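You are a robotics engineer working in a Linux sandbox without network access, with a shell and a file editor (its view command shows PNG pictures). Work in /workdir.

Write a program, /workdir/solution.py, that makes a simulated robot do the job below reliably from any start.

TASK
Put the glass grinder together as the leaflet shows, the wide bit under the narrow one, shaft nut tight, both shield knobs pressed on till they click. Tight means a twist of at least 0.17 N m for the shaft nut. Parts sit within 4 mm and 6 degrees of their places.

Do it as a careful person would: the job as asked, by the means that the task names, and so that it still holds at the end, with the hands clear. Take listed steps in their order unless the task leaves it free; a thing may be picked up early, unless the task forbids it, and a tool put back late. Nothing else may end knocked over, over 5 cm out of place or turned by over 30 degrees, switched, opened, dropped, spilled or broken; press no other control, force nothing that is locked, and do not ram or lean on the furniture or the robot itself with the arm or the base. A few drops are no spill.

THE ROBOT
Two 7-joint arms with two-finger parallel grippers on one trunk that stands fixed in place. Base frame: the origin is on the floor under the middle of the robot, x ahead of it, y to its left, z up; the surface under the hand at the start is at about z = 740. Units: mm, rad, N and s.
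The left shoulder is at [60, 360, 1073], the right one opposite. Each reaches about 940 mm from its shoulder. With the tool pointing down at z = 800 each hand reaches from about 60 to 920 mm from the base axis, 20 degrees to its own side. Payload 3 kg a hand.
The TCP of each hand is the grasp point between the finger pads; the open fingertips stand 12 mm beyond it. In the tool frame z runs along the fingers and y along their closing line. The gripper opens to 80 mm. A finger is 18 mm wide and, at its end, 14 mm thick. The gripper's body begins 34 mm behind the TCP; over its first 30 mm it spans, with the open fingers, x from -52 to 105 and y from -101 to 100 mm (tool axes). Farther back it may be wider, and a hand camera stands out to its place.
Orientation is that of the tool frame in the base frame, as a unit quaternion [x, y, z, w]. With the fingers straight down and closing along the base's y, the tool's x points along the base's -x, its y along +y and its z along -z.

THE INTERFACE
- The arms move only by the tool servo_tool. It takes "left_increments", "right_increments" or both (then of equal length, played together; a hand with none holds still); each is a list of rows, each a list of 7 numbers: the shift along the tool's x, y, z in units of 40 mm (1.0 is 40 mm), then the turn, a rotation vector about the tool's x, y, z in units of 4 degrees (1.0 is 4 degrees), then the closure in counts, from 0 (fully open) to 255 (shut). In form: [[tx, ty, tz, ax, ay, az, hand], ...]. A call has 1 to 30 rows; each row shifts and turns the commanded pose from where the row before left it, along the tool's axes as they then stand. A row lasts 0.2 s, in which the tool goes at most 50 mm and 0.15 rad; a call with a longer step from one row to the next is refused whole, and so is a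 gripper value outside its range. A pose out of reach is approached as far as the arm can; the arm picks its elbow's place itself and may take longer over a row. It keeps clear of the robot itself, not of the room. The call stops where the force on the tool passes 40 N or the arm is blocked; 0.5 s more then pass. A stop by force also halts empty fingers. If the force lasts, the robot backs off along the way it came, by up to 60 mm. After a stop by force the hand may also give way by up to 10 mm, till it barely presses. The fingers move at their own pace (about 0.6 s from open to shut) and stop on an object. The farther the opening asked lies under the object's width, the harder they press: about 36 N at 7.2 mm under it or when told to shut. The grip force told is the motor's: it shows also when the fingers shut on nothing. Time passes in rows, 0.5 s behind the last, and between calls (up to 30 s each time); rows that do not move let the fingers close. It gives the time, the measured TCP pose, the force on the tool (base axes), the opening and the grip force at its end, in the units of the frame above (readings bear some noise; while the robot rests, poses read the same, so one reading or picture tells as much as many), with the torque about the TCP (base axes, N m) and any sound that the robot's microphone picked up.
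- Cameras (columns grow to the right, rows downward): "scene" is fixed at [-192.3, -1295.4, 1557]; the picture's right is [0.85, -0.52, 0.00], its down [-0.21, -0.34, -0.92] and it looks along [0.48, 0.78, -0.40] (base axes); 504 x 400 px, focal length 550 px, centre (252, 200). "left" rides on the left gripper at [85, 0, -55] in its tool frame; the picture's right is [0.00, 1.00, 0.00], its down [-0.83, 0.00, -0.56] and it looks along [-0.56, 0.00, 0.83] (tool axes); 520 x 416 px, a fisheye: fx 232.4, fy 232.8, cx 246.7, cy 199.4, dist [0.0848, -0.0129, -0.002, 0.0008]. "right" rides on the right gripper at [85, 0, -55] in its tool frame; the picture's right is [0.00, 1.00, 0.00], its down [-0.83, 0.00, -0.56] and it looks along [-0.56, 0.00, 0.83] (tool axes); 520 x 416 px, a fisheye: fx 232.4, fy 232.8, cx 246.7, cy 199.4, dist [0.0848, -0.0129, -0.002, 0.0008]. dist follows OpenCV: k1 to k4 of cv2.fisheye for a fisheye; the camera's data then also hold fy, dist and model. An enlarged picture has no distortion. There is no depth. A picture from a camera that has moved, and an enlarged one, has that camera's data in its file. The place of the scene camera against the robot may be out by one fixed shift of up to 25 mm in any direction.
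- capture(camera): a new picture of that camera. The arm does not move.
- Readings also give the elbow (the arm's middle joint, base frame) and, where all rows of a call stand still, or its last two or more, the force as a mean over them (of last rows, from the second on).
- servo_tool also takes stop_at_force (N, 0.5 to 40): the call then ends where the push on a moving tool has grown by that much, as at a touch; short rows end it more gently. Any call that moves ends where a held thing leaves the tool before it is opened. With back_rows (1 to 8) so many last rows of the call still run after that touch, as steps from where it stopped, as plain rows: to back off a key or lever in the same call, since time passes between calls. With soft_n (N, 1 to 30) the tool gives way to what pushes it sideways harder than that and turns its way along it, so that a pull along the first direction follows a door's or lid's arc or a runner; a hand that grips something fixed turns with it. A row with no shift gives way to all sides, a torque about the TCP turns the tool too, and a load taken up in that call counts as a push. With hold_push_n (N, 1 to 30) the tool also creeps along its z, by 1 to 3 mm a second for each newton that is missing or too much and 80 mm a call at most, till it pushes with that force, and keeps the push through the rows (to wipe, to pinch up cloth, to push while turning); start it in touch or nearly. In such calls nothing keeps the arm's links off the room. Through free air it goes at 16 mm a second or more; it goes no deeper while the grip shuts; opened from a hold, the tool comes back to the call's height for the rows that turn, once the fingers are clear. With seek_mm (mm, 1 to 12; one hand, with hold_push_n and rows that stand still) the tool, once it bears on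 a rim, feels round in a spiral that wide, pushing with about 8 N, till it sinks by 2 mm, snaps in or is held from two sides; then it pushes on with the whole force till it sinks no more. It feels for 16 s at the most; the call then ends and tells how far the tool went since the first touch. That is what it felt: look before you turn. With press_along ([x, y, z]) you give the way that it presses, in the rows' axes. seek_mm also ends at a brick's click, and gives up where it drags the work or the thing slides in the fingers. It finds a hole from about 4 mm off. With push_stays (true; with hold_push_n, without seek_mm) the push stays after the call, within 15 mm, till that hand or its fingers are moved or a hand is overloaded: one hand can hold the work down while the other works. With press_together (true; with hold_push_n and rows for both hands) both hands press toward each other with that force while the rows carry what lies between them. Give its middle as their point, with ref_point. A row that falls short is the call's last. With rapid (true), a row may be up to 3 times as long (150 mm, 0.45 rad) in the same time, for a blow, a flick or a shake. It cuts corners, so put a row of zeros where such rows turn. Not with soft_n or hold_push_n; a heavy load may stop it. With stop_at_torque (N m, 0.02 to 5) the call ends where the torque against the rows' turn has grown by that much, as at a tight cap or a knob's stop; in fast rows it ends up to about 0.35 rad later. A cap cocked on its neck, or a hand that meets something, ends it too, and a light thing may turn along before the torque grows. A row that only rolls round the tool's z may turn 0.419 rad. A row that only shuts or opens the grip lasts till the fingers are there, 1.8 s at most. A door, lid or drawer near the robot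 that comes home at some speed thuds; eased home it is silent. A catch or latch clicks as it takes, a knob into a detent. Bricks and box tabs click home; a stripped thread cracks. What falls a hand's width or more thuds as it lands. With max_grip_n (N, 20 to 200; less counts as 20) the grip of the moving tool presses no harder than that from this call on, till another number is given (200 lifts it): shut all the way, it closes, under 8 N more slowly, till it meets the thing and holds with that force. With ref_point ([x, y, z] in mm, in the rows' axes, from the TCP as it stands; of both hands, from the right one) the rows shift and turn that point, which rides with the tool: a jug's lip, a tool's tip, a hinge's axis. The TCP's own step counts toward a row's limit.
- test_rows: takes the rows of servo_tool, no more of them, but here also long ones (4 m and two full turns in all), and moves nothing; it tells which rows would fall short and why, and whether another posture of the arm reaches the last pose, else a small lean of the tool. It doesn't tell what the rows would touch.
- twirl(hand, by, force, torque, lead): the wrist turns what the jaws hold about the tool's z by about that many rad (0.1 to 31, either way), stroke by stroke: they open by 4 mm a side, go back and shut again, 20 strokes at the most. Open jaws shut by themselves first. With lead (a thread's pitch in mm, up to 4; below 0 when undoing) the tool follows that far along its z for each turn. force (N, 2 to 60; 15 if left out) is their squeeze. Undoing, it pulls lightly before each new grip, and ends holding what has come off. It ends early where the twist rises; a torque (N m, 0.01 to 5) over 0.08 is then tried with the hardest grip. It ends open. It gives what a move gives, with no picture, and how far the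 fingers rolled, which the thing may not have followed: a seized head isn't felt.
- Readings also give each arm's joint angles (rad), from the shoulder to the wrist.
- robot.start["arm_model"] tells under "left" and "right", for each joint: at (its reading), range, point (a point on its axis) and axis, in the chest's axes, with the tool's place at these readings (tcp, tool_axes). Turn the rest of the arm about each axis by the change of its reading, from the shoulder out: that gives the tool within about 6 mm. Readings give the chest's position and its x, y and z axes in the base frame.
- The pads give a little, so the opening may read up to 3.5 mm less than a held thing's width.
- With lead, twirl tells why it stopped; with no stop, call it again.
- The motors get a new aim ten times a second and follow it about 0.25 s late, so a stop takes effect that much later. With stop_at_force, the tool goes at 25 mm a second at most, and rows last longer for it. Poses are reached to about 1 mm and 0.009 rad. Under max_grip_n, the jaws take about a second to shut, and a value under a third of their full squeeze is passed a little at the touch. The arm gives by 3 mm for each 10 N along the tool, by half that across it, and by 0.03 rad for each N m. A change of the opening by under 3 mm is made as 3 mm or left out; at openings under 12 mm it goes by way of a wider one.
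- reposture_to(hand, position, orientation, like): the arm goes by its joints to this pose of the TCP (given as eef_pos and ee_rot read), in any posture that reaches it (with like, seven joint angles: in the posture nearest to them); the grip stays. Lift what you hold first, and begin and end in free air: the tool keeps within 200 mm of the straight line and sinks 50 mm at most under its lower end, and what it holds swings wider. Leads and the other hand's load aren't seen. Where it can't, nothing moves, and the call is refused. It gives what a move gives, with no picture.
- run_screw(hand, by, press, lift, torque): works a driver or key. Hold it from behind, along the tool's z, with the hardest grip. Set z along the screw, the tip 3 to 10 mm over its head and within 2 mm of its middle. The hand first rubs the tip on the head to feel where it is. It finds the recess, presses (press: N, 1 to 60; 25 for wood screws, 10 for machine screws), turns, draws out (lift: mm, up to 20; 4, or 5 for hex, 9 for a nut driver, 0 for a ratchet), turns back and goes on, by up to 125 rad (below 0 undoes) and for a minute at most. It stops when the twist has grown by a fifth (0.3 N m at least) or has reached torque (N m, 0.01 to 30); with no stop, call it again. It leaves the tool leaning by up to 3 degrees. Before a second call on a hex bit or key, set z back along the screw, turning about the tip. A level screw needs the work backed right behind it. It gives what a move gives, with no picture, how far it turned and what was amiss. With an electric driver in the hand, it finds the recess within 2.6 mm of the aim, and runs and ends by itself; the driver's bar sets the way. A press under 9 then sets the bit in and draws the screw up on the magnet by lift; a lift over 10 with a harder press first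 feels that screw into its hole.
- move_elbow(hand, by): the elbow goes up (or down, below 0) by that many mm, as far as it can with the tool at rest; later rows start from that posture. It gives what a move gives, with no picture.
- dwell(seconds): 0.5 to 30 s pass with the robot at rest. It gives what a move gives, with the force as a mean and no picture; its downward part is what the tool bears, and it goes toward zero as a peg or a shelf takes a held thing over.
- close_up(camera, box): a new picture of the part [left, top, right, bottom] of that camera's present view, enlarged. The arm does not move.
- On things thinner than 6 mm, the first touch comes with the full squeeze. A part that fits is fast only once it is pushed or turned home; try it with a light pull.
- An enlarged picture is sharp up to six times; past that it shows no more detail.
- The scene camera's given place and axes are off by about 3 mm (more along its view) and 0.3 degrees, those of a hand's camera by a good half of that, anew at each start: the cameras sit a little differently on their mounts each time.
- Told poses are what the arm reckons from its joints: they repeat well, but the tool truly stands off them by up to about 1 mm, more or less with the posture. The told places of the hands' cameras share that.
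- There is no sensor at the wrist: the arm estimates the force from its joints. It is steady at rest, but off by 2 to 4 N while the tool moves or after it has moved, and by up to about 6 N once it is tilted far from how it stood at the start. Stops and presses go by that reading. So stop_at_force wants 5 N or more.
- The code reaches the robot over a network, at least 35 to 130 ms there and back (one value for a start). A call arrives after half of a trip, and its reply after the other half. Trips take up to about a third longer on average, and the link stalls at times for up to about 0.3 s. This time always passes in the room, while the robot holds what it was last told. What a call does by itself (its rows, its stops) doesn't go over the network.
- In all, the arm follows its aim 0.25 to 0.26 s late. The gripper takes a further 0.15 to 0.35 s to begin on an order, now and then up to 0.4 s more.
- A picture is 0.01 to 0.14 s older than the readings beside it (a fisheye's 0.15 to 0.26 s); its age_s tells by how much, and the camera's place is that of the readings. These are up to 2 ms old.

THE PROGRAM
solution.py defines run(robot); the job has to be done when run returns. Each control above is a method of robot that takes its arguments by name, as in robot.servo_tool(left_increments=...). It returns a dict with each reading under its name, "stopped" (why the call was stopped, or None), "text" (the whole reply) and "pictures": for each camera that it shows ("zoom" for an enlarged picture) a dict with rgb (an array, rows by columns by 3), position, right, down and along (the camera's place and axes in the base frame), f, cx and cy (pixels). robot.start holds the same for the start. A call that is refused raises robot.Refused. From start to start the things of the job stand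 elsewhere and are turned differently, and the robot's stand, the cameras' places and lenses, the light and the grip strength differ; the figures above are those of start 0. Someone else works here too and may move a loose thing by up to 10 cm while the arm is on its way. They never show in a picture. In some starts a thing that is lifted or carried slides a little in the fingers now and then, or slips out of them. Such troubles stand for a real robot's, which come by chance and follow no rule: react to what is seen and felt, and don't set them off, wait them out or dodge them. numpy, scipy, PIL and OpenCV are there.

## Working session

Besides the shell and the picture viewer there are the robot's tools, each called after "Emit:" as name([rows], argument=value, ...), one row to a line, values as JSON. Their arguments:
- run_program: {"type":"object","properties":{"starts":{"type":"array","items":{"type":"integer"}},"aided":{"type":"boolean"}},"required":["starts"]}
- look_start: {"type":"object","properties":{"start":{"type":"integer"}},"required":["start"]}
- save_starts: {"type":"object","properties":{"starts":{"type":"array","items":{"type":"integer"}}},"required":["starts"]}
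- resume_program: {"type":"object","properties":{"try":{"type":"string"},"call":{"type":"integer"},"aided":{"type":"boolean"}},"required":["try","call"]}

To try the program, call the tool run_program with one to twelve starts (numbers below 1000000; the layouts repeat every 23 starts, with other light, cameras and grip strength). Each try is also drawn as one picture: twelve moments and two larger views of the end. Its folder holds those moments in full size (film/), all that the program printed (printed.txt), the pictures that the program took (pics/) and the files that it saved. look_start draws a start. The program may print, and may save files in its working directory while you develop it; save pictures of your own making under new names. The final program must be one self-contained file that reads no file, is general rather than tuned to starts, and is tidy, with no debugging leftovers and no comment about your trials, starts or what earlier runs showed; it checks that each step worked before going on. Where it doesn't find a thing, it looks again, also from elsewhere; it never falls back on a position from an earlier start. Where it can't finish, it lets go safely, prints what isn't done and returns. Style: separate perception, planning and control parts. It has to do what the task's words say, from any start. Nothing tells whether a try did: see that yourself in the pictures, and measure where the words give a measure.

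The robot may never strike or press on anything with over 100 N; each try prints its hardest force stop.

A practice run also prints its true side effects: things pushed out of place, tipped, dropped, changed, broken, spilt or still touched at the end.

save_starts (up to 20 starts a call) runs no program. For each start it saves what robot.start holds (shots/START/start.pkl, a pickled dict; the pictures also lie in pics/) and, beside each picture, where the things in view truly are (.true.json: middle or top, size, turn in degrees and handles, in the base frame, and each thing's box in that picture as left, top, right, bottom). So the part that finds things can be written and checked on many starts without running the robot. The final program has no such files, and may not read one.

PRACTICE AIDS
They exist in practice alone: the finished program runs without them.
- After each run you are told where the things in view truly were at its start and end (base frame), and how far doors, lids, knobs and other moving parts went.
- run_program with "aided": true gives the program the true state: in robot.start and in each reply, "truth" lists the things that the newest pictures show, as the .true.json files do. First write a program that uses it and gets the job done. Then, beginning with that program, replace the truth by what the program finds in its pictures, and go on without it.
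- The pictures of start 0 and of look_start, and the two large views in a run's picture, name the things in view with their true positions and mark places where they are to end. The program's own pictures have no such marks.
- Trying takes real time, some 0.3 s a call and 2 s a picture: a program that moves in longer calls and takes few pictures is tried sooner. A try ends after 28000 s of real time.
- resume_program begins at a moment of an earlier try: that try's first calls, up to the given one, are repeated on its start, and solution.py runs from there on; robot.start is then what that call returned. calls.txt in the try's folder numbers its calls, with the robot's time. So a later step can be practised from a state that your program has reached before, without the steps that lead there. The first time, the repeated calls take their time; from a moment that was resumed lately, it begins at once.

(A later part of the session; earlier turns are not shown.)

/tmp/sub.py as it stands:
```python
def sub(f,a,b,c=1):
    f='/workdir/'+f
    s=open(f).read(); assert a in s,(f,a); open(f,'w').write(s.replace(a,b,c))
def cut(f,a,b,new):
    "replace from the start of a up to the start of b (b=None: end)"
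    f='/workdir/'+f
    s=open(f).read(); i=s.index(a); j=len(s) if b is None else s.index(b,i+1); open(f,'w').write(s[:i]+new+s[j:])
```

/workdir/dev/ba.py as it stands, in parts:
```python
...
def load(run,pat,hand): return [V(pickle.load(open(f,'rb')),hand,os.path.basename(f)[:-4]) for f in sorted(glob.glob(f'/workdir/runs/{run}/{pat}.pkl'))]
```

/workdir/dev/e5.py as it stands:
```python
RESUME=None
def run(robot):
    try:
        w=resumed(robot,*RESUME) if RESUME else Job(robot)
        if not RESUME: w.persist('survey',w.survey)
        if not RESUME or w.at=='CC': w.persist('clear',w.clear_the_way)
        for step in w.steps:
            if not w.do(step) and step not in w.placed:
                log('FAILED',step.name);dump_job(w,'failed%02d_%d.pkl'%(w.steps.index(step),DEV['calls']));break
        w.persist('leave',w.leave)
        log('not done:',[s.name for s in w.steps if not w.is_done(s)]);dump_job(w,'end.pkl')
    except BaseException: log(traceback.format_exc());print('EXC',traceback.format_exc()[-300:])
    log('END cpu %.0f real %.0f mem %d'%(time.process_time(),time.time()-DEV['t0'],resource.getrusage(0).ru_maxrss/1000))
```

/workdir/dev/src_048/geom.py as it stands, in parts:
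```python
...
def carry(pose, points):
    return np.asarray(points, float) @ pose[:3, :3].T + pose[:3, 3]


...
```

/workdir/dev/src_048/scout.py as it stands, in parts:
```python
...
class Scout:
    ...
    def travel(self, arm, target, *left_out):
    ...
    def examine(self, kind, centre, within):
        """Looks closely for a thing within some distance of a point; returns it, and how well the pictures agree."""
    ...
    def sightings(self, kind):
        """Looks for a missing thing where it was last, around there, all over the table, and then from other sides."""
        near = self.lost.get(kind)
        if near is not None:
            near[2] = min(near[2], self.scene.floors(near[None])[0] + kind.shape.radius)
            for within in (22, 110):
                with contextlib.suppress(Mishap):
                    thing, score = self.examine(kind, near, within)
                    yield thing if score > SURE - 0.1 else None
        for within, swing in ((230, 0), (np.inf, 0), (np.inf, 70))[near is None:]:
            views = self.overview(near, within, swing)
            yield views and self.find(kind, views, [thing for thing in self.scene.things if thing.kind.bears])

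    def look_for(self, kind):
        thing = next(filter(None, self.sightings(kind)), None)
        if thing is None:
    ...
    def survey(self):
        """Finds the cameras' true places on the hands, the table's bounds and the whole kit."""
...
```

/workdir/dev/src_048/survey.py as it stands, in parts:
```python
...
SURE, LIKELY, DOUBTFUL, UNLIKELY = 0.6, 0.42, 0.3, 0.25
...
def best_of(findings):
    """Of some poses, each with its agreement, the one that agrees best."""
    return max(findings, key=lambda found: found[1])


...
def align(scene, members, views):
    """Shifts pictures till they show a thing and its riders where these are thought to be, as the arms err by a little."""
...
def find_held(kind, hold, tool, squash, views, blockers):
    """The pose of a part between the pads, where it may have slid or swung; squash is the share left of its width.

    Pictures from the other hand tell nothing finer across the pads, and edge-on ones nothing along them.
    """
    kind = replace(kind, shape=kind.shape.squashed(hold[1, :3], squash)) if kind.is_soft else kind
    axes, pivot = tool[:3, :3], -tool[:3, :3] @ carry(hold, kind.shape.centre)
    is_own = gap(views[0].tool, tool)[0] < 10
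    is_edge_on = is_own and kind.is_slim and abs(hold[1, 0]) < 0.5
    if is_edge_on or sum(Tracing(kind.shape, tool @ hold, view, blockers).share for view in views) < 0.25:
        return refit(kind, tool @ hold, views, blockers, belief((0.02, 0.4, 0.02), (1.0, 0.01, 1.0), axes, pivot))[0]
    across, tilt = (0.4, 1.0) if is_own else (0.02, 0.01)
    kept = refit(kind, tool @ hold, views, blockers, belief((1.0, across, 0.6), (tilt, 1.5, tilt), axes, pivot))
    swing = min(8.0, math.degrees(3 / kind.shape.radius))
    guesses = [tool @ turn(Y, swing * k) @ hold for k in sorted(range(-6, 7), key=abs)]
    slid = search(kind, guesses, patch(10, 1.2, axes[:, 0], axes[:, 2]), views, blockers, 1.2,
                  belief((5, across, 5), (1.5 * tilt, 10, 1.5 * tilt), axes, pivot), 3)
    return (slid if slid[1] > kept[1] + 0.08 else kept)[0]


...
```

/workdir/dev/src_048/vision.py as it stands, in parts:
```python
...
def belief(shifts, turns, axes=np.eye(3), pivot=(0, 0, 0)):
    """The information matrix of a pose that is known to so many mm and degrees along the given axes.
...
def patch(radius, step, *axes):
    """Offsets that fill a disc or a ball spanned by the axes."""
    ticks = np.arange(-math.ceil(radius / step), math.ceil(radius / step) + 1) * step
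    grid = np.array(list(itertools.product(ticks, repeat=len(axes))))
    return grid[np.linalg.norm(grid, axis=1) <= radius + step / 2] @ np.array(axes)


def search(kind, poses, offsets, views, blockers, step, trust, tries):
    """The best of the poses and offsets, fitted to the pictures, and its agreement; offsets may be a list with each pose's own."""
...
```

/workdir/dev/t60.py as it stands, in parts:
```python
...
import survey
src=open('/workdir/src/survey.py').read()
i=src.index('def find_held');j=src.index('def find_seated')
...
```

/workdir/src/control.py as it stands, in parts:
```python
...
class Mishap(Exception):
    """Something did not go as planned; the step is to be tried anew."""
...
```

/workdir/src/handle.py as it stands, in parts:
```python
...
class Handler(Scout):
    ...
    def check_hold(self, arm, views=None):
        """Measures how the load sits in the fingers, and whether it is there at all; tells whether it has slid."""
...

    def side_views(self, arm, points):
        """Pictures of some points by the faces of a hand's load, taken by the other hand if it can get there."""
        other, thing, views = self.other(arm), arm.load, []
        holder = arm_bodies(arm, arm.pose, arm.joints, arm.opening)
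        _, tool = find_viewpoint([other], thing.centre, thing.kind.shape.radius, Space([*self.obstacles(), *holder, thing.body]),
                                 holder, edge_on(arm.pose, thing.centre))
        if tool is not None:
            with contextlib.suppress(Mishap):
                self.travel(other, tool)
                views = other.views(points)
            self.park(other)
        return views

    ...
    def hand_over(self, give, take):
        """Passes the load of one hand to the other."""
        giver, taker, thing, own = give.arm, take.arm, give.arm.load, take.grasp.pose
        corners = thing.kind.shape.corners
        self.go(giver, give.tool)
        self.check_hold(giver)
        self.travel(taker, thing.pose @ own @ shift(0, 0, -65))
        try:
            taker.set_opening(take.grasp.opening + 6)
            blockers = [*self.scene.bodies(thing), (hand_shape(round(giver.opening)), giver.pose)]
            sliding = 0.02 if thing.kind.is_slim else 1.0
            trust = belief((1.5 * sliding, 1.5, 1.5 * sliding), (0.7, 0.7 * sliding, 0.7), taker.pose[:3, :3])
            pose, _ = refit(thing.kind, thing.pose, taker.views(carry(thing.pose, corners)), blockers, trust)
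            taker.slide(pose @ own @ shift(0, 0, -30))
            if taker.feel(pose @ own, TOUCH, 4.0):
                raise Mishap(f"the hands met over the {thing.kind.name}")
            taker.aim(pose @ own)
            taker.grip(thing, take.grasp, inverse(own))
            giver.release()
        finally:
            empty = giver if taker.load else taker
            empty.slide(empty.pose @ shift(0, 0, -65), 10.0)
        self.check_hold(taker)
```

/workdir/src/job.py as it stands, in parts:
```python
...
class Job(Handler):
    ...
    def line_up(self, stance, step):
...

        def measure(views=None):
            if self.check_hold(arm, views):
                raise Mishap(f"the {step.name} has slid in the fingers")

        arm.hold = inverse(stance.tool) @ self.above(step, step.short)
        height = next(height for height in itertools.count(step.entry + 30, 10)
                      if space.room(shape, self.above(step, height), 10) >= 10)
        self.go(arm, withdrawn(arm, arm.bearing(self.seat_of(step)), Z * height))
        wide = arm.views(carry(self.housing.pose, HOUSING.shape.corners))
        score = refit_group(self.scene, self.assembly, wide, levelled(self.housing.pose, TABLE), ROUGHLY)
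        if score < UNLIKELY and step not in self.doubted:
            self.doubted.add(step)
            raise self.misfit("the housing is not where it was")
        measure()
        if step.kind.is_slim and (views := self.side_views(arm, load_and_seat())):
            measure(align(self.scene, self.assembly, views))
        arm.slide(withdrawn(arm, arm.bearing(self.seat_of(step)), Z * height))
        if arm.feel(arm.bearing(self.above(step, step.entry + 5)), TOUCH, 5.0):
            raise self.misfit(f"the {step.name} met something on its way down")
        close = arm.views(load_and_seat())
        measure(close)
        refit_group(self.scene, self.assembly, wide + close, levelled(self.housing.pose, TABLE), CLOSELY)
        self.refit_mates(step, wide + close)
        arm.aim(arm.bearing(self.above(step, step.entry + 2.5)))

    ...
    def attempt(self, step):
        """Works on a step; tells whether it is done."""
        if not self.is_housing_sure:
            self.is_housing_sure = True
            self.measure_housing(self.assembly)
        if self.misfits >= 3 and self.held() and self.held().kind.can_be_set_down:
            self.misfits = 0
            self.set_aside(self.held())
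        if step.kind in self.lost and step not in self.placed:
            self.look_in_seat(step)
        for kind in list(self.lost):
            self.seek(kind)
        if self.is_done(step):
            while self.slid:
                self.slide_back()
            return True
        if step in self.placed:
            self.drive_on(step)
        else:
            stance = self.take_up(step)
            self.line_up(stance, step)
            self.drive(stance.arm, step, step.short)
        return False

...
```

```bash
cd /workdir; cat > /tmp/ed.py <<'E'
from sub import *
sub('src/survey.py','''    slid = search(kind, guesses, patch(10, 1.2, axes[:, 0], axes[:, 2]), views, blockers, 1.2,
                  belief((5, across, 5), (1.5 * tilt, 10, 1.5 * tilt), axes, pivot), 3)
''','''    offsets = patch(10 if kind.can_be_set_down else 28, 1.2, axes[:, 0], axes[:, 2])
    slid = search(kind, guesses, offsets, views, blockers, 1.2, belief((5, across, 5), (1.5 * tilt, 10, 1.5 * tilt), axes, pivot), 3)
''')
sub('src/handle.py','''    def side_views(self''','''    def require_hold(self, arm, views=None):
        """Like check_hold, where a move has been planned for how the load sat."""
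        if self.check_hold(arm, views):
            raise Mishap(f"the {arm.load.kind.name} has slid in the fingers")

    def side_views(self''')
sub('src/handle.py','''        self.check_hold(giver)
        self.travel(taker''','''        self.require_hold(giver)
        if thing.kind.is_slim and (views := self.side_views(giver, thing.surroundings)):
            self.require_hold(giver, views)
        self.travel(taker''')
sub('src/job.py','''        def measure(views=None):
            if self.check_hold(arm, views):
                raise Mishap(f"the {step.name} has slid in the fingers")

''','')
sub('src/job.py','''        measure()
''','''        self.require_hold(arm)
''')
sub('src/job.py','measure(align(self.scene, self.assembly, views))','self.require_hold(arm, align(self.scene, self.assembly, views))')
sub('src/job.py','        measure(close)\n','        self.require_hold(arm, close)\n')
sub('src/scout.py','''        near = self.lost.get(kind)
        if near is not None:''','''        near, hunch = self.lost.get(kind), (None, LIKELY)
        if near is not None:''')
sub('src/scout.py','''                    thing, score = self.examine(kind, near, within)
                    yield thing if score > SURE - 0.1 else None
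''','''                    hunch = best_of([hunch, self.examine(kind, near, within)])
                    yield hunch[0] if hunch[1] > SURE - 0.1 else None
''')
sub('src/scout.py','''if thing.kind.bears])

''','''if thing.kind.bears])
        yield hunch[0]

''')
E
PYTHONPATH=/tmp python3 /tmp/ed.py; sed -n 160,343p src/parts.py
```

```text
    """What is known about one sort of thing.

    Twins are turns that leave it the same, lies the ways it can rest; bears tells that things can lie on it, coloured
    how much of its rim shows its colour, squeeze by how many mm the fingers close on it if it is soft, and wobble by
    how many degrees it may lean about its x where it stands. A slim one shows only its edge to the hand that holds it.
    """
    name: str
    shape: Shape
    colour: str
    twins: list = field(default_factory=lambda: [np.eye(4)])
    lies: list = field(default_factory=lambda: [np.eye(4)])
    pinches: list = field(default_factory=list)
    is_round: bool = False
    is_slim: bool = False
    bears: bool = False
    coloured: float = 0.6
    squeeze: float = math.inf
    wobble: float = 0.4

    @property
    def is_soft(self):
        return math.isfinite(self.squeeze)

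    @property
    def can_be_set_down(self):
        return self.shape.radius < 30

    def about_centre(self, rotation):
        return shift(*self.shape.centre) @ rotation @ shift(*-self.shape.centre)

    def symmetries(self):
        spins = [turn(Z, angle) for angle in range(0, 360, 15 if self.is_round else 360)]
        return np.array([self.about_centre(spin @ twin) for twin in self.twins for spin in spins])

    def gap(self, a, b):
        """Distance and angle between two poses, as far as they can be told apart."""
        distance = length(carry(a, self.shape.centre) - carry(b, self.shape.centre))
        if self.is_round:
            return distance, min(angle_between((a @ twin)[:3, 2], b[:3, 2]) for twin in self.twins)
        return distance, min(gap(a @ twin, b)[1] for twin in self.twins)

    def lie_of(self, pose):
        """The way of resting that is nearest to a pose."""
        return max((lie @ twin for lie in self.lies for twin in self.symmetries), key=lambda lie: lie[2, :3] @ pose[2, :3])

    def resting(self, rotation, x, y, z):
        """Its pose with the given turn, its middle over (x, y) and its lowest point at z."""
        middle = carry(rotation, self.shape.centre)
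        return moved(rotation, (x - middle[0], y - middle[1], z - carry(rotation, self.shape.corners)[:, 2].min()))


ROUND_ABOUT, OVER, ON_BACK, ON_END = turn(Z, 180), turn(X, 180), turn(X, 90), turn(Y, 90)
BOX_TWINS = [SAME, ROUND_ABOUT, OVER, turn(Y, 180)]
ACROSS = turn(Z, 90)


def round_kind(name, shape, colour, twins, lies, **rest):
    width, _, height = shape.bounds[1] - shape.bounds[0]
    middle = shift(0, 0, height / 2)
    pinches = [Pinch(middle, round(width + 0.2), (0, height / 2 - 0.5)),
               Pinch(middle @ ON_BACK, height, (0.4 * width, 0.4 * width), 1.0)]
    return Kind(name, shape, colour, twins, lies, pinches, True, **rest)


def block_kind(name, colour, x, y, z, rounding, lies=(SAME, ON_BACK, ON_END), **rest):
    middle = shift(0, 0, z / 2)
    pinches = [Pinch(middle, y, (x / 2, z / 2)), Pinch(middle @ ACROSS, x, (y / 2, z / 2)),
               Pinch(middle @ ON_BACK, z, (x / 2, y / 2))]
    return Kind(name, block_shape(x, y, z, rounding), colour, BOX_TWINS, lies,
                [pinch for pinch in pinches if pinch.width < 70], **rest)


LEAFLET = Kind("leaflet", Shape(6).box((0, 4), (-210, 210), (5, 302), foot=1), "white", lies=[turn(Y, 30)])
HOUSING = Kind("housing", housing_shape(), "teal", bears=True, pinches=[
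    Pinch(shift(0, 0, 122) @ turn(Z, yaw), 8, (0, 26)) for yaw in range(0, 180, 30)])
BOARD = Kind("board", board_shape(), "wood", bears=True, pinches=[
    Pinch(shift(0, 112.5 + 25 * a, 19.5), 8, (20, 5.5)) for a in SIDES])
RACK = Kind("rack", rack_shape(), "wood", [SAME, ROUND_ABOUT], bears=True, pinches=[
    Pinch(shift(0, slot, 20), 16, (42, 8)) for slot in (0, 45)])
TRAY = Kind("water tray", tray_shape(), "white", [SAME, ROUND_ABOUT], bears=True, coloured=0.4, pinches=[
    Pinch(shift(0, 73.5, 14), 3, (60, 10)), Pinch(shift(88.5, 0, 14) @ ACROSS, 3, (45, 10))])
GRID = Kind("work grid", grid_shape(), "grey", lies=[SAME, turn(Y, 188)], bears=True, pinches=[
    Pinch(shift(42.5, 0, 11) @ ACROSS, 4, (75, 6)), Pinch(shift(8.1, 0, 7.6) @ turn(Y, -8) @ ACROSS, 74.4, (8, 2.5), 9.0)])
SHIELD = Kind("eye shield", shield_shape(), "grey", [SAME, ROUND_ABOUT], bears=True, pinches=[
    Pinch(shift(0, 0, 12), 12, (30, 8)), Pinch(shift(0, 0, 12) @ ACROSS, 60, (6, 8), 1.5)])
SEAL = round_kind("shaft seal", ring_shape(12, 8, 0.9, 4.15, 0.1), "red", [SAME, OVER], [SAME, ON_END], squeeze=3.0)
WIDE_BIT = round_kind("wide bit", ring_shape(12.55, 25, 0.5, 4.2, 1, (4, 21)), "brass", [SAME, OVER], [SAME, ON_END])
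NARROW_BIT = round_kind("narrow bit", ring_shape(8.5, 20, 0.5, 4.2, 1, (7, 13)), "brass", [SAME, OVER], [SAME, ON_END])
NUT = round_kind("shaft nut", ring_shape(12.4, 12, 0.2, 4.2, 0.1), "black", [SAME, OVER], [SAME, ON_END])
KNOB = round_kind("shield knob", knob_shape(), "black", [SAME], [SAME, ON_END, OVER])
POST = Kind("shield post", post_shape(), "grey", lies=[SAME, turn(Y, 88.5)], is_round=True, coloured=0.0,
            pinches=[Pinch(shift(0, 0, 60), 12, (0, 50), bulge=12)])
FILLER = block_kind("filler block", "blue", 24, 16, 25, 1)
SPONGE = block_kind("wick sponge", "yellow", 24, 16, 42, 1.5, squeeze=3.5)
GUARD_LIES = [turn(X, 2.5), ON_BACK, turn(X, 2.5) @ ON_END]
WIDE_GUARD, NARROW_GUARD = (block_kind(name, "yellow", width, 3, 85, 0.5, GUARD_LIES, is_slim=True, wobble=5.0)
                            for name, width in (("wide guard", 160), ("narrow guard", 56)))
FENCE = Kind("fence", fence_shape(), "orange", [SAME, ROUND_ABOUT], [SAME, ON_BACK, OVER], is_slim=True, pinches=[
    Pinch(shift(0, 0, 16), 12, (55, 8)), Pinch(shift(0, 0, 16) @ ON_BACK, 16, (36, 6))])

# The holders, and what stands in them when the kit is laid out.
LOADS = {BOARD: [(POST, (0, 27.5, 14)), (POST, (0, -27.5, 14))],
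         RACK: [(WIDE_GUARD, (0, -45, 12)), (NARROW_GUARD, (0, 0, 12)), (NARROW_GUARD, (0, 45, 12))]}
# The things that can be slid along the table, and by what they may be taken for that.
HANDLES = {HOUSING: [HOUSING, NUT, POST], BOARD: [BOARD], RACK: [RACK, NARROW_GUARD]}


def loaded(holder, colour):
    shape = Shape(holder.shape.spacing).joined(holder.shape, np.zeros(3))
    for kind, offset in LOADS[holder]:
        shape.joined(kind.shape, np.array(offset))
    return Kind(holder.name, shape, colour, coloured=0.3)


@dataclass(eq=False)
class Step:
    """A part's seat in the housing's frame.

    It begins to engage entry mm above the seat. Its mates are the earlier steps whose parts take it, each with the
    place where they meet. The first grasp takes it no farther than short mm above the seat, with up to push N.
    """
    name: str
    kind: Kind
    seat: np.ndarray
    entry: float
    mates: list = field(default_factory=list)
    short: float = 0.0
    push: float = 12.0
    screwed: bool = False
    clicks: bool = False


def leaflet_steps():
    """The leaflet's steps, in its order."""
    tray = Step("water tray", TRAY, shift(0, 0, DECK), 15)
    grids = [Step("work grid", GRID, turn(Z, 90 - 90 * a) @ shift(45, 0, 94), 6, [(tray, (68 * a, 52 * b)) for b in SIDES])
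             for a in SIDES]
    posts = [Step("shield post", POST, shift(107 * a, 0, DECK), 22) for a in SIDES]
    pins = [(post, (107 * a, 0)) for a, post in zip(SIDES, posts)]
    return [
        tray,
        Step("shaft seal", SEAL, shift(0, 0, 85), 65, short=25, push=28),
        Step("filler block", FILLER, shift(0, -23, 74), 6, [(tray, (12 * a, -23)) for a in SIDES]),
        Step("wick sponge", SPONGE, shift(0, 23, 74), 6, [(tray, (12 * a, 23)) for a in SIDES]),
        Step("wide bit", WIDE_BIT, shift(0, 0, 93), 57),
        Step("narrow bit", NARROW_BIT, shift(0, 0, 118), 32),
        Step("shaft nut", NUT, shift(0, 0, 138), 12, screwed=True),
        *grids,
        Step("fence", FENCE, shift(0, -52, 91), 8, [(grid, (40 * a, -52)) for a, grid in zip(SIDES, grids)]),
        Step("wide guard", WIDE_GUARD, shift(0, 90, DECK), 14),
        *[Step("narrow guard", NARROW_GUARD, shift(105 * a, 50, DECK) @ ACROSS, 14) for a in SIDES],
        *posts,
        Step("eye shield", SHIELD, shift(0, 0, 186), 12, pins),
        *[Step("shield knob", KNOB, shift(*place, 190), 8, [(post, place)], push=30, clicks=True) for post, place in pins]]


@dataclass(eq=False)
class Thing:
    """One piece of the kit, and where it is thought to be."""
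    kind: Kind
    pose: np.ndarray

    @property
    def centre(self):
        return carry(self.pose, self.kind.shape.centre)

    @property
    def body(self):
        return self.kind.shape, self.pose

    @property
    def is_flat_guard(self):
        return self.kind in (WIDE_GUARD, NARROW_GUARD) and abs(self.pose[2, 1]) > 0.9

    def carries(self, other):
        """Does another thing rest on its base, and not on the table?"""
        low, high = self.kind.shape.boxes[0]
        middle = carry(inverse(self.pose), other.centre)[:2]
        lowest = carry(inverse(self.pose) @ other.pose, other.kind.shape.corners)[:, 2].min()
        return (middle > low[:2]).all() and (middle < high[:2]).all() and abs(lowest - high[2]) < 5

    def has_in_slot(self, other):
        return other.kind.wobble > 1 and self.carries(other) and abs(other.pose[:3, 1] @ self.pose[:3, 1]) > 0.99
```

```bash
cd /workdir; cat > /tmp/ed.py <<'E'
from sub import *
sub('src/handle.py','self.side_views(giver, thing.surroundings)','self.side_views(giver, carry(thing.pose, 1.4 * corners - 0.4 * thing.kind.shape.centre))')
E
PYTHONPATH=/tmp python3 /tmp/ed.py; cd dev;  W=165 ./lg.sh 053_start212 '===== shaft seal' '===== filler' | grep -v "group\|refit" | head -70
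```

```text
[93 c424 t721] ===== shaft seal state01_424.pkl cpu 84 real 545
[93 c424 t721] route shaft seal [466. 11. 743.] ('3.2', 'left', '[466. 11. 754.] yaw -58 lean 0', 'direct [701. 84. 865.] yaw -77 lean 0') 0.5s
[94 c428 t726] near shaft seal [465.8 12.6 743.8] yaw 2.4 tilt 0.0 err [-0.2 0.6 -0.2] d [0.3 1.1 0.8 -0.2 -0.1 0.1] s 0.88 [93]
[95 c442 t741] held shaft seal d(tool) [-0.1 0. -0.3 -0.2 -0.8 -0. ] err [-0.8 0.8 0.6] [94]
[95 c442 t741] route shaft seal [466. 13. 792.] ('0.1', 'left', '[466. 13. 802.] yaw -58 lean 0', 'direct [701. 84. 865.] yaw -32 lean 1')
[97 c446 t746] held shaft seal d(tool) [0. -0. -0. 0. 0.1 -0. ] err [0. 0.7 0.7] [96]
[98 c450 t750] held shaft seal d(tool) [0. 0. -0. -0. -0.1 -0. ] err [-0.6 -0. 0.1] [97]
[98 c458 t758] left f7.0 [701.0, 82.9, 903.8] F [0.0, -0.4, 1.4] w 19.0 32.1 stop 3: force
[98 c458 t758] lowered, left 39.3
[98 c459 t764] left {push: 28, , 'seek_mm': 3} [700.7, 82.9, 898.1] F [-0.9, -2.4, 0.6] w 22.8 32.1 went: [-0.4, 0.1, -5.8]|stop 2: sank
[98 c460 t769] left {push: 28, , 'seek_mm': 3} [700.4, 83.0, 897.7] F [0.1, -2.0, -1.8] w 22.8 32.0 went: [-0.2, 0.1, -0.4]|stop 2: sank
[98 c460 t769] MISHAP the shaft seal does not go into its seat
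[101 c475 t797] housing housing [695. 82.9 814.3] yaw 87.9 tilt 0.1 err [0. -1.1 -0.7] 
[101 c475 t797] route shaft seal [390. 532. 1089.] ('0.1', 'left', '[390. 531. 1100.] yaw -0 lean 0', 'direct [700. 83. 864.] yaw -47 lean 1')
[103 c483 t814] held shaft seal d(tool) [1.5 -0. -1.5 -0.1 14.2 0. ] err [-1.4 1.5 1.2] [102]
[103 c483 t814] MISHAP the shaft seal has slid in the fingers
[103 c484 t816] route shaft seal [699. 84. 964.] ('0.5', 'left', '[700. 83. 974.] yaw -47 lean 1', 'direct [700. 84. 863.] yaw -47 lean 13')
[106 c489 t819] held shaft seal d(tool) [0. 0. 0. 0. 0.1 -0. ] err [-1.2 1.7 0.3] [105]
[107 c493 t823] held shaft seal d(tool) [0.1 -0. -0.1 0.1 -0.2 -0. ] err [-1.3 2. 0.6] [106]
[107 c502 t832] left f7.0 [699.9, 84.1, 903.6] F [-0.6, -1.9, -2.0] w 22.7 32.1 stop 3: force
[107 c502 t832] lowered, left 40.3
[107 c503 t838] left {push: 28, , 'seek_mm': 3} [700.3, 83.6, 898.5] F [0.5, -2.9, 1.2] w 21.6 32.4 went: [0.6, -0.4, -5.0]|stop 2: sank
[107 c504 t842] left {push: 28, , 'seek_mm': 3} [700.0, 83.7, 898.5] F [-0.6, -3.0, 2.3] w 21.6 32.0 went: [-0.2, 0.1, 0.0]|stop 2: sank
[107 c504 t842] MISHAP the shaft seal does not go into its seat
[110 c518 t869] housing housing [695.1 83.1 814.2] yaw 87.9 tilt 0.1 err [0.1 -0.9 -0.8] 
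[110 c518 t869] route shaft seal [388. 530. 1092.] ('0.5', 'left', '[390. 530. 1101.] yaw 0 lean 0', 'direct [700. 83. 862.] yaw -32 lean 13')
[113 c526 t884] held shaft seal d(tool) [0.5 0.1 1.1 0.1 28.1 -0.3] err [-1.2 1.4 -1.4] [112]
[113 c526 t884] MISHAP the shaft seal has slid in the fingers
[113 c527 t886] route shaft seal [699. 82. 963.] ('4.5', 'left', '[698. 82. 973.] yaw -32 lean 13', 'direct [702. 88. 863.] yaw -107 lean 42')
[116 c534 t895] held shaft seal d(tool) [-12.7 0.4 2.8 -0.3 -5.4 -0.2] err [-2.4 -9.7 4.2] [115]
[116 c534 t895] MISHAP the shaft seal has slid in the fingers
[116 c535 t897] route shaft seal [697. 73. 970.] ('3.1', 'left', '[702. 89. 972.] yaw -107 lean 42', 'direct [701. 100. 859.] yaw -93 lean 36')
[119 c540 t900] held shaft seal d(tool) [-0.4 0.3 -0.3 -0.5 -2.4 -0. ] err [0.5 -10.6 4.3] [118]
[120 c544 t904] held shaft seal d(tool) [-0.2 -0. 0. -0. -0.2 0.1] err [0.6 -10.8 3.6] [119]
[120 c553 t914] left f7.0 [699.7, 100.6, 876.1] F [0.5, 0.3, 2.3] w 21.6 31.5 stop 7: force
[120 c553 t914] lowered, left 17.9
[120 c554 t918] left {push: 28, , 'seek_mm': 3} [699.7, 102.3, 836.0] F [-0.6, -0.3, 3.3] w 21.6 32.4 went: [-0.1, 1.8, -40.2]|stop 2: sank
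[122 c561 t927] SEATED [0.4 0. ] s 0.06 TRUE off [2. 14. -2.] tilt 63 [120, 121]
[124 c568 t939] SEATED [0.2 -0.2] s 0.09 TRUE off [2. 14. -2.] tilt 63 [120, 121, 122, 123]
[124 c568 t939] MISHAP the shaft seal is not in its seat
[126 c575 t949] SEATED [0.4 -0. ] s 0.11 TRUE off [2. 14. -2.] tilt 63 [124, 125]
[128 c581 t958] examine shaft seal [701.9 98.1 826.6] yaw 118.6 tilt 116.3 err [-0.1 0.1 -0.4] score 0.77 0.9s
[128 c581 t958] route shaft seal [702. 98. 827.] ('4.8', 'left', '[704. 107. 834.] yaw 71 lean 19', 'rest [470. 33. 759.] yaw -100 lean 27') 7.6s
[129 c586 t973] near shaft seal [701.9 98.1 826.7] yaw 120.9 tilt 116.0 err [-0.1 0.1 -0.3] d [0. 0. 0.1 -0.3 0.1 1.9] s 0.76 [128]
[130 c599 t987] held shaft seal d(tool) [0.2 0.1 0. -0.1 -4.7 0.1] err [-0.1 0.2 0.2] [129]
[130 c599 t987] route shaft seal [702. 98. 873.] ('4.1', 'left', '[704. 108. 880.] yaw 73 lean 20', 'direct [699. 84. 866.] yaw -2 lean 40')
[133 c606 t996] held shaft seal d(tool) [1.2 0. -0.3 -0.6 2. 0.6] err [-1.6 0.5 -0.4] [132]
[134 c610 t1001] held shaft seal d(tool) [0.2 -0. -0.1 -0.1 0.4 0.1] err [-1.6 0.4 -0.1] [133]
[134 c619 t1010] left f7.0 [699.6, 83.5, 904.9] F [-0.8, -2.6, -1.4] w 18.8 31.7 stop 4: force
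[134 c619 t1010] lowered, left 38.8
[134 c620 t1016] left {push: 28, , 'seek_mm': 3} [698.6, 83.6, 840.9] F [-1.1, -3.0, -0.8] w 22.8 32.2 went: [-1.0, -0.2, -63.9]|stop 2: sank
[136 c629 t1028] SEATED [0.1 0.6] s 0.75 TRUE off [0. -1. 1.] tilt 0 [134, 135]
[136 c629 t1028] ===== filler block state02_629.pkl cpu 99 real 816
```

```bash
cd /workdir; sed -i 's/self.misfits >= 3 and/self.misfits >= 2 and/' src/job.py; cd dev; ./mk.sh >/dev/null; python3 und.py; ./mk.sh log.py e5.py
```

```text
unused globals []
unused methods []
unknown self attrs []
3392 /workdir/solution.py
```

Emit:
run_program(starts=[211,215,217,218,219,220,221,222], aided=true)

```text
start 211: the program ran to its end; ended at 2193 s after 1263 calls; force stops 0; side effects: none; picture: runs/054_start211/film.png
truly, at the start (base frame, mm): grinder housing middle [703.0, 196.0, 815.0], turned -94.0 degrees; water tray middle [537.0, 439.0, 755.0], turned 95.0 degrees; work grid middle [714.0, 426.0, 748.0], turned 15.0 degrees; work grid middle [887.0, 536.0, 748.0], turned 22.0 degrees; shaft seal middle [465.0, 71.0, 744.0], turned -35.0 degrees; wide grinding bit middle [765.0, -15.0, 752.0], turned -8.0 degrees; narrow grinding bit middle [665.0, -87.0, 764.0], turned -158.0 degrees; wick sponge middle [527.0, 115.0, 761.0], turned -41.0 degrees; filler block middle [471.0, -175.0, 752.0], turned 131.0 degrees; straight fence middle [682.0, -254.0, 752.0], turned 3.0 degrees; wide splash guard middle [841.0, -214.0, 794.0], turned 4.0 degrees; narrow splash guard middle [835.0, -124.0, 794.0], turned 4.0 degrees; shield post middle [686.0, -128.0, 818.0], turned -89.0 degrees; narrow splash guard middle [838.0, -169.0, 794.0], turned 4.0 degrees; shield post middle [687.0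, -183.0, 818.0], turned -89.0 degrees; eye shield middle [558.0, 656.0, 750.0], turned -28.0 degrees
truly, at the end (base frame, mm): grinder housing middle [703.0, 196.0, 815.0], turned -94.0 degrees; water tray middle [698.0, 196.0, 825.0], turned 86.0 degrees; work grid middle [702.0, 241.0, 842.0], turned 86.0 degrees; work grid middle [695.0, 152.0, 842.0], turned -94.0 degrees; shaft seal middle [699.0, 196.0, 830.0], turned -3.0 degrees; wide grinding bit middle [698.0, 196.0, 846.0], turned 120.0 degrees; narrow grinding bit middle [699.0, 196.0, 868.0], turned -30.0 degrees; wick sponge middle [721.0, 195.0, 835.0], turned 86.0 degrees; filler block middle [676.0, 198.0, 826.0], turned -94.0 degrees; straight fence middle [646.0, 200.0, 843.0], turned 86.0 degrees; wide splash guard middle [790.0, 189.0, 852.0], turned 86.0 degrees; narrow splash guard middle [741.0, 85.0, 852.0], turned -4.0 degrees; shield post middle [706.0, 303.0, 874.0], turned 72.0 degrees; narrow splash guard middle [756.0, 298.0, 853.0], turned -4.0 degrees; shield post middle [691.0, 89.0, 874.0], turned 13.0 degrees; eye shield middle [699.0, 195.0, 935.0], turned -94.0 degrees
narrow bit: the narrow bit is not in the fingers
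narrow bit: the narrow bit is not in the fingers
shaft nut: the shaft nut is not where it was
work grid: the work grid is not in the fingers

start 215: the program ran to its end; ended at 4600 s after 1178 calls; force stops 2, the hardest at 40 N; side effects: none; picture: runs/054_start215/film.png
truly, at the start (base frame, mm): grinder housing middle [655.0, 130.0, 815.0], turned -90.0 degrees; water tray middle [577.0, 372.0, 755.0], turned -164.0 degrees; work grid middle [770.0, 437.0, 748.0], turned 7.0 degrees; work grid middle [927.0, 453.0, 748.0], turned -63.0 degrees; shaft seal middle [715.0, -7.0, 744.0], turned -55.0 degrees; wide grinding bit middle [785.0, 40.0, 752.0], turned 15.0 degrees; narrow grinding bit middle [489.0, -270.0, 750.0], turned 151.0 degrees; wick sponge middle [553.0, -5.0, 752.0], turned -175.0 degrees; filler block middle [549.0, -288.0, 748.0], turned 31.0 degrees; straight fence middle [614.0, -321.0, 752.0], turned 155.0 degrees; wide splash guard middle [824.0, -266.0, 794.0], turned -12.0 degrees; narrow splash guard middle [843.0, -178.0, 794.0], turned -12.0 degrees; shield post middle [675.0, -180.0, 818.0], turned -90.0 degrees; narrow splash guard middle [834.0, -222.0, 794.0], turned -12.0 degrees; shield post middle [675.0, -235.0, 818.0], turned -90.0 degrees; eye shield middle [639.0, 602.0, 750.0], turned -1.0 degrees
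truly, at the end (base frame, mm): grinder housing middle [658.0, 137.0, 815.0], turned -89.0 degrees; water tray middle [652.0, 137.0, 825.0], turned -89.0 degrees; work grid middle [770.0, 437.0, 748.0], turned 7.0 degrees; work grid middle [927.0, 453.0, 748.0], turned -63.0 degrees; shaft seal middle [653.0, 136.0, 830.0], turned -9.0 degrees; wide grinding bit middle [653.0, 137.0, 846.0], turned -30.0 degrees; narrow grinding bit middle [652.0, 136.0, 868.0], turned 150.0 degrees; wick sponge middle [674.0, 138.0, 835.0], turned 91.0 degrees; filler block middle [629.0, 137.0, 826.0], turned 91.0 degrees; straight fence middle [614.0, -321.0, 752.0], turned 155.0 degrees; wide splash guard middle [824.0, -266.0, 794.0], turned -12.0 degrees; narrow splash guard middle [843.0, -178.0, 794.0], turned -12.0 degrees; shield post middle [675.0, -180.0, 818.0], turned -90.0 degrees; narrow splash guard middle [834.0, -222.0, 794.0], turned -12.0 degrees; shield post middle [675.0, -235.0, 818.0], turned -90.0 degrees; eye shield middle [639.0, 602.0, 750.0], turned -1.0 degrees
wick sponge: the wick sponge has slipped
narrow bit: the narrow bit is not in the fingers
shaft nut: the shaft nut is not in the fingers
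EXC ts)
  File "solution.py", line 3265, in call
    if time.time()-DEV['t0']>DEV.get('cap',5000) or DEV.get('mish',0)>DEV.get('most',16): raise DevCap('dev cap')
                                                                                          ^^^^^^^^^^^^^^^^^^^^^^^
<run_path>.DevCap: dev cap

start 217: the program ran to its end; ended at 1808 s after 1119 calls; force stops 0; side effects: none; picture: runs/054_start217/film.png
truly, at the start (base frame, mm): grinder housing middle [676.0, 89.0, 815.0], turned -176.0 degrees; water tray middle [539.0, 293.0, 755.0], turned -177.0 degrees; work grid middle [755.0, 390.0, 748.0], turned 10.0 degrees; work grid middle [940.0, 475.0, 748.0], turned -149.0 degrees; shaft seal middle [615.0, -133.0, 758.0], turned -162.0 degrees; wide grinding bit middle [561.0, -318.0, 752.0], turned 8.0 degrees; narrow grinding bit middle [463.0, -37.0, 750.0], turned -44.0 degrees; wick sponge middle [528.0, -49.0, 761.0], turned -171.0 degrees; filler block middle [473.0, 127.0, 752.0], turned -6.0 degrees; straight fence middle [476.0, -144.0, 752.0], turned 48.0 degrees; wide splash guard middle [853.0, -244.0, 794.0], turned 6.0 degrees; narrow splash guard middle [844.0, -154.0, 794.0], turned 6.0 degrees; shield post middle [686.0, -205.0, 818.0], turned -90.0 degrees; narrow splash guard middle [849.0, -199.0, 794.0], turned 6.0 degrees; shield post middle [686.0, -260.0, 818.0], turned -90.0 degrees; eye shield middle [556.0, 556.0, 750.0], turned 128.0 degrees
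truly, at the end (base frame, mm): grinder housing middle [676.0, 89.0, 815.0], turned -176.0 degrees; water tray middle [676.0, 94.0, 825.0], turned -176.0 degrees; work grid middle [721.0, 97.0, 842.0], turned 4.0 degrees; work grid middle [631.0, 91.0, 842.0], turned -176.0 degrees; shaft seal middle [675.0, 94.0, 830.0], turned -124.0 degrees; wide grinding bit middle [676.0, 94.0, 846.0], turned -153.0 degrees; narrow grinding bit middle [676.0, 94.0, 868.0], turned 26.0 degrees; wick sponge middle [677.0, 71.0, 835.0], turned -176.0 degrees; filler block middle [674.0, 116.0, 826.0], turned -176.0 degrees; straight fence middle [673.0, 146.0, 843.0], turned 3.0 degrees; wide splash guard middle [682.0, 2.0, 852.0], turned 4.0 degrees; narrow splash guard middle [785.0, 52.0, 853.0], turned 94.0 degrees; shield post middle [782.0, 102.0, 874.0], turned -8.0 degrees; narrow splash guard middle [575.0, 36.0, 852.0], turned -86.0 degrees; shield post middle [568.0, 86.0, 874.0], turned -66.0 degrees; eye shield middle [674.0, 95.0, 935.0], turned 4.0 degrees

start 218: the program ran to its end; ended at 1883 s after 1129 calls; force stops 0; side effects: none; picture: runs/054_start218/film.png
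truly, at the start (base frame, mm): grinder housing middle [594.0, 211.0, 815.0], turned -10.0 degrees; water tray middle [562.0, 441.0, 755.0], turned -86.0 degrees; work grid middle [730.0, 466.0, 748.0], turned 5.0 degrees; work grid middle [922.0, 511.0, 748.0], turned -155.0 degrees; shaft seal middle [777.0, 100.0, 744.0], turned -1.0 degrees; wide grinding bit middle [734.0, -236.0, 752.0], turned 170.0 degrees; narrow grinding bit middle [693.0, -136.0, 750.0], turned -168.0 degrees; wick sponge middle [800.0, -20.0, 761.0], turned -3.0 degrees; filler block middle [818.0, -265.0, 752.0], turned -155.0 degrees; straight fence middle [451.0, -139.0, 746.0], turned -19.0 degrees; wide splash guard middle [851.0, -194.0, 794.0], turned 3.0 degrees; narrow splash guard middle [846.0, -104.0, 794.0], turned 3.0 degrees; shield post middle [654.0, -132.0, 818.0], turned -85.0 degrees; narrow splash guard middle [848.0, -149.0, 794.0], turned 3.0 degrees; shield post middle [659.0, -187.0, 818.0], turned -85.0 degrees; eye shield middle [658.0, 662.0, 750.0], turned -21.0 degrees
truly, at the end (base frame, mm): grinder housing middle [594.0, 211.0, 815.0], turned -10.0 degrees; water tray middle [592.0, 206.0, 825.0], turned -10.0 degrees; work grid middle [548.0, 215.0, 842.0], turned 170.0 degrees; work grid middle [637.0, 199.0, 842.0], turned -10.0 degrees; shaft seal middle [593.0, 206.0, 830.0], turned -2.0 degrees; wide grinding bit middle [593.0, 206.0, 846.0], turned 146.0 degrees; narrow grinding bit middle [593.0, 205.0, 868.0], turned -8.0 degrees; wick sponge middle [596.0, 228.0, 835.0], turned 170.0 degrees; filler block middle [588.0, 185.0, 826.0], turned 170.0 degrees; straight fence middle [584.0, 156.0, 843.0], turned 170.0 degrees; wide splash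 guard middle [608.0, 292.0, 852.0], turned -10.0 degrees; narrow splash guard middle [707.0, 236.0, 852.0], turned 80.0 degrees; shield post middle [488.0, 225.0, 874.0], turned -55.0 degrees; narrow splash guard middle [498.0, 274.0, 852.0], turned 80.0 degrees; shield post middle [698.0, 187.0, 874.0], turned -9.0 degrees; eye shield middle [593.0, 206.0, 935.0], turned -10.0 degrees
eye shield: the eye shield is not where it was

start 219: the program ran to its end; ended at 1620 s after 1031 calls; force stops 0; side effects: none; picture: runs/054_start219/film.png
truly, at the start (base frame, mm): grinder housing middle [680.0, 299.0, 815.0], turned -3.0 degrees; water tray middle [520.0, 545.0, 755.0], turned 14.0 degrees; work grid middle [708.0, 499.0, 748.0], turned -13.0 degrees; work grid middle [901.0, 581.0, 748.0], turned -153.0 degrees; shaft seal middle [604.0, -12.0, 758.0], turned 84.0 degrees; wide grinding bit middle [728.0, 87.0, 752.0], turned -19.0 degrees; narrow grinding bit middle [522.0, 263.0, 750.0], turned -8.0 degrees; wick sponge middle [508.0, -92.0, 761.0], turned -127.0 degrees; filler block middle [653.0, -156.0, 752.0], turned 170.0 degrees; straight fence middle [878.0, -154.0, 752.0], turned 18.0 degrees; wide splash guard middle [822.0, -85.0, 794.0], turned 6.0 degrees; narrow splash guard middle [812.0, 5.0, 794.0], turned 6.0 degrees; shield post middle [675.0, -30.0, 818.0], turned -90.0 degrees; narrow splash guard middle [817.0, -40.0, 794.0], turned 6.0 degrees; shield post middle [675.0, -85.0, 818.0], turned -90.0 degrees; eye shield middle [597.0, 756.0, 750.0], turned 164.0 degrees
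truly, at the end (base frame, mm): grinder housing middle [680.0, 299.0, 815.0], turned -3.0 degrees; water tray middle [680.0, 294.0, 825.0], turned -3.0 degrees; work grid middle [635.0, 297.0, 842.0], turned 177.0 degrees; work grid middle [725.0, 291.0, 842.0], turned -3.0 degrees; shaft seal middle [680.0, 294.0, 830.0], turned 109.0 degrees; wide grinding bit middle [680.0, 294.0, 846.0], turned 65.0 degrees; narrow grinding bit middle [680.0, 294.0, 868.0], turned -4.0 degrees; wick sponge middle [681.0, 317.0, 835.0], turned -3.0 degrees; filler block middle [679.0, 272.0, 826.0], turned 177.0 degrees; straight fence middle [677.0, 242.0, 843.0], turned -4.0 degrees; wide splash guard middle [684.0, 382.0, 852.0], turned 177.0 degrees; narrow splash guard middle [578.0, 349.0, 852.0], turned 87.0 degrees; shield post middle [573.0, 299.0, 874.0], turned -105.0 degrees; narrow splash guard middle [785.0, 338.0, 852.0], turned 87.0 degrees; shield post middle [787.0, 288.0, 874.0], turned -60.0 degrees; eye shield middle [680.0, 294.0, 935.0], turned 177.0 degrees

start 220: the program ran to its end; ended at 2941 s after 1656 calls; force stops 0; side effects: none; picture: runs/054_start220/film.png
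truly, at the start (base frame, mm): grinder housing middle [655.0, 80.0, 815.0], turned -90.0 degrees; water tray middle [560.0, 326.0, 755.0], turned -153.0 degrees; work grid middle [768.0, 333.0, 748.0], turned 6.0 degrees; work grid middle [896.0, 396.0, 748.0], turned -2.0 degrees; shaft seal middle [452.0, -5.0, 744.0], turned 107.0 degrees; wide grinding bit middle [649.0, -324.0, 752.0], turned 153.0 degrees; narrow grinding bit middle [574.0, -362.0, 750.0], turned -96.0 degrees; wick sponge middle [796.0, 117.0, 761.0], turned 53.0 degrees; filler block middle [650.0, -63.0, 752.0], turned 86.0 degrees; straight fence middle [490.0, -296.0, 754.0], turned 179.0 degrees; wide splash guard middle [828.0, -315.0, 794.0], turned -19.0 degrees; narrow splash guard middle [857.0, -230.0, 794.0], turned -19.0 degrees; shield post middle [675.0, -230.0, 818.0], turned -90.0 degrees; narrow splash guard middle [842.0, -272.0, 794.0], turned -19.0 degrees; shield post middle [675.0, -285.0, 818.0], turned -90.0 degrees; eye shield middle [785.0, 581.0, 750.0], turned 23.0 degrees
truly, at the end (base frame, mm): grinder housing middle [655.0, 80.0, 815.0], turned -90.0 degrees; water tray middle [649.0, 80.0, 825.0], turned -90.0 degrees; work grid middle [650.0, 125.0, 842.0], turned 90.0 degrees; work grid middle [650.0, 35.0, 842.0], turned -89.0 degrees; shaft seal middle [650.0, 80.0, 830.0], turned 98.0 degrees; wide grinding bit middle [650.0, 80.0, 846.0], turned 112.0 degrees; narrow grinding bit middle [650.0, 80.0, 868.0], turned 81.0 degrees; wick sponge middle [672.0, 80.0, 835.0], turned 90.0 degrees; filler block middle [627.0, 80.0, 826.0], turned -90.0 degrees; straight fence middle [598.0, 79.0, 843.0], turned -90.0 degrees; wide splash guard middle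 [742.0, 81.0, 852.0], turned 90.0 degrees; narrow splash guard middle [700.0, 183.0, 852.0], turned 0.0 degrees; shield post middle [650.0, -27.0, 874.0], turned 15.0 degrees; narrow splash guard middle [700.0, -23.0, 852.0], turned 0.0 degrees; shield post middle [650.0, 187.0, 874.0], turned -13.0 degrees; eye shield middle [650.0, 81.0, 935.0], turned -90.0 degrees
wide bit: the wide bit is not in the fingers
wide bit: the wide bit is nowhere to be seen
wide bit: the wide bit is not in the fingers
wide bit: the wide bit has slid in the fingers
narrow bit: the narrow bit is not where it was

start 221: the program ran to its end; ended at 1854 s after 1127 calls; force stops 1, the hardest at 40 N; side effects: none; picture: runs/054_start221/film.png
truly, at the start (base frame, mm): grinder housing middle [625.0, 191.0, 815.0], turned 91.0 degrees; water tray middle [565.0, 461.0, 755.0], turned -84.0 degrees; work grid middle [726.0, 422.0, 748.0], turned 5.0 degrees; work grid middle [822.0, 580.0, 748.0], turned -74.0 degrees; shaft seal middle [427.0, -55.0, 744.0], turned -139.0 degrees; wide grinding bit middle [841.0, -249.0, 752.0], turned -167.0 degrees; narrow grinding bit middle [509.0, -144.0, 750.0], turned 135.0 degrees; wick sponge middle [485.0, 10.0, 761.0], turned 99.0 degrees; filler block middle [770.0, 210.0, 752.0], turned 20.0 degrees; straight fence middle [745.0, 2.0, 746.0], turned -95.0 degrees; wide splash guard middle [821.0, -187.0, 794.0], turned -5.0 degrees; narrow splash guard middle [829.0, -97.0, 794.0], turned -5.0 degrees; shield post middle [689.0, -120.0, 818.0], turned -90.0 degrees; narrow splash guard middle [825.0, -142.0, 794.0], turned -5.0 degrees; shield post middle [689.0, -175.0, 818.0], turned -90.0 degrees; eye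 shield middle [565.0, 659.0, 750.0], turned -16.0 degrees
truly, at the end (base frame, mm): grinder housing middle [625.0, 191.0, 815.0], turned 90.0 degrees; water tray middle [630.0, 190.0, 825.0], turned -89.0 degrees; work grid middle [630.0, 144.0, 842.0], turned -90.0 degrees; work grid middle [629.0, 235.0, 842.0], turned 91.0 degrees; shaft seal middle [630.0, 191.0, 830.0], turned -112.0 degrees; wide grinding bit middle [630.0, 191.0, 846.0], turned 134.0 degrees; narrow grinding bit middle [630.0, 191.0, 868.0], turned -172.0 degrees; wick sponge middle [608.0, 190.0, 835.0], turned 91.0 degrees; straight fence middle [681.0, 189.0, 843.0], turned 91.0 degrees; wide splash guard middle [540.0, 190.0, 852.0], turned 90.0 degrees; narrow splash guard middle [579.0, 293.0, 852.0], turned 0.0 degrees; shield post middle [629.0, 298.0, 874.0], turned -74.0 degrees; narrow splash guard middle [581.0, 83.0, 852.0], turned 0.0 degrees; shield post middle [631.0, 84.0, 874.0], turned -12.0 degrees; eye shield middle [631.0, 190.0, 935.0], turned -89.0 degrees; shaft nut middle [630.0, 191.0, 884.0], turned -97.0 degrees
water tray: the housing is not where it was
eye shield: the housing is not where it was

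start 222: the program ran to its end; ended at 2098 s after 1219 calls; force stops 0; side effects: none; picture: runs/054_start222/film.png
truly, at the start (base frame, mm): grinder housing middle [677.0, 188.0, 815.0], turned -92.0 degrees; water tray middle [543.0, 444.0, 755.0], turned -118.0 degrees; work grid middle [759.0, 472.0, 748.0], turned -16.0 degrees; work grid middle [917.0, 541.0, 748.0], turned -88.0 degrees; shaft seal middle [457.0, 131.0, 744.0], turned 121.0 degrees; wide grinding bit middle [750.0, 21.0, 752.0], turned 158.0 degrees; narrow grinding bit middle [804.0, -50.0, 750.0], turned -78.0 degrees; wick sponge middle [622.0, 46.0, 762.0], turned 95.0 degrees; filler block middle [860.0, -239.0, 752.0], turned 180.0 degrees; straight fence middle [477.0, 27.0, 752.0], turned -61.0 degrees; wide splash guard middle [829.0, -186.0, 794.0], turned 2.0 degrees; narrow splash guard middle [826.0, -96.0, 794.0], turned 2.0 degrees; shield post middle [675.0, -130.0, 818.0], turned -90.0 degrees; narrow splash guard middle [827.0, -141.0, 794.0], turned 2.0 degrees; shield post middle [675.0, -185.0, 818.0], turned -90.0 degrees; eye shield middle [602.0, 656.0, 750.0], turned 11.0 degrees
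truly, at the end (base frame, mm): grinder housing middle [677.0, 188.0, 815.0], turned -92.0 degrees; water tray middle [673.0, 188.0, 825.0], turned 88.0 degrees; work grid middle [675.0, 233.0, 842.0], turned 88.0 degrees; work grid middle [672.0, 142.0, 842.0], turned -93.0 degrees; shaft seal middle [672.0, 189.0, 830.0], turned -162.0 degrees; wide grinding bit middle [672.0, 188.0, 846.0], turned 76.0 degrees; narrow grinding bit middle [673.0, 189.0, 868.0], turned -40.0 degrees; wick sponge middle [695.0, 187.0, 835.0], turned 88.0 degrees; filler block middle [650.0, 189.0, 826.0], turned 88.0 degrees; straight fence middle [622.0, 190.0, 843.0], turned -92.0 degrees; wide splash guard middle [763.0, 184.0, 852.0], turned -92.0 degrees; narrow splash guard middle [726.0, 291.0, 853.0], turned -2.0 degrees; shield post middle [676.0, 296.0, 874.0], turned 60.0 degrees; narrow splash guard middle [718.0, 83.0, 852.0], turned -2.0 degrees; shield post middle [668.0, 82.0, 874.0], turned -82.0 degrees; eye shield middle [673.0, 189.0, 935.0], turned -92.0 degrees
```

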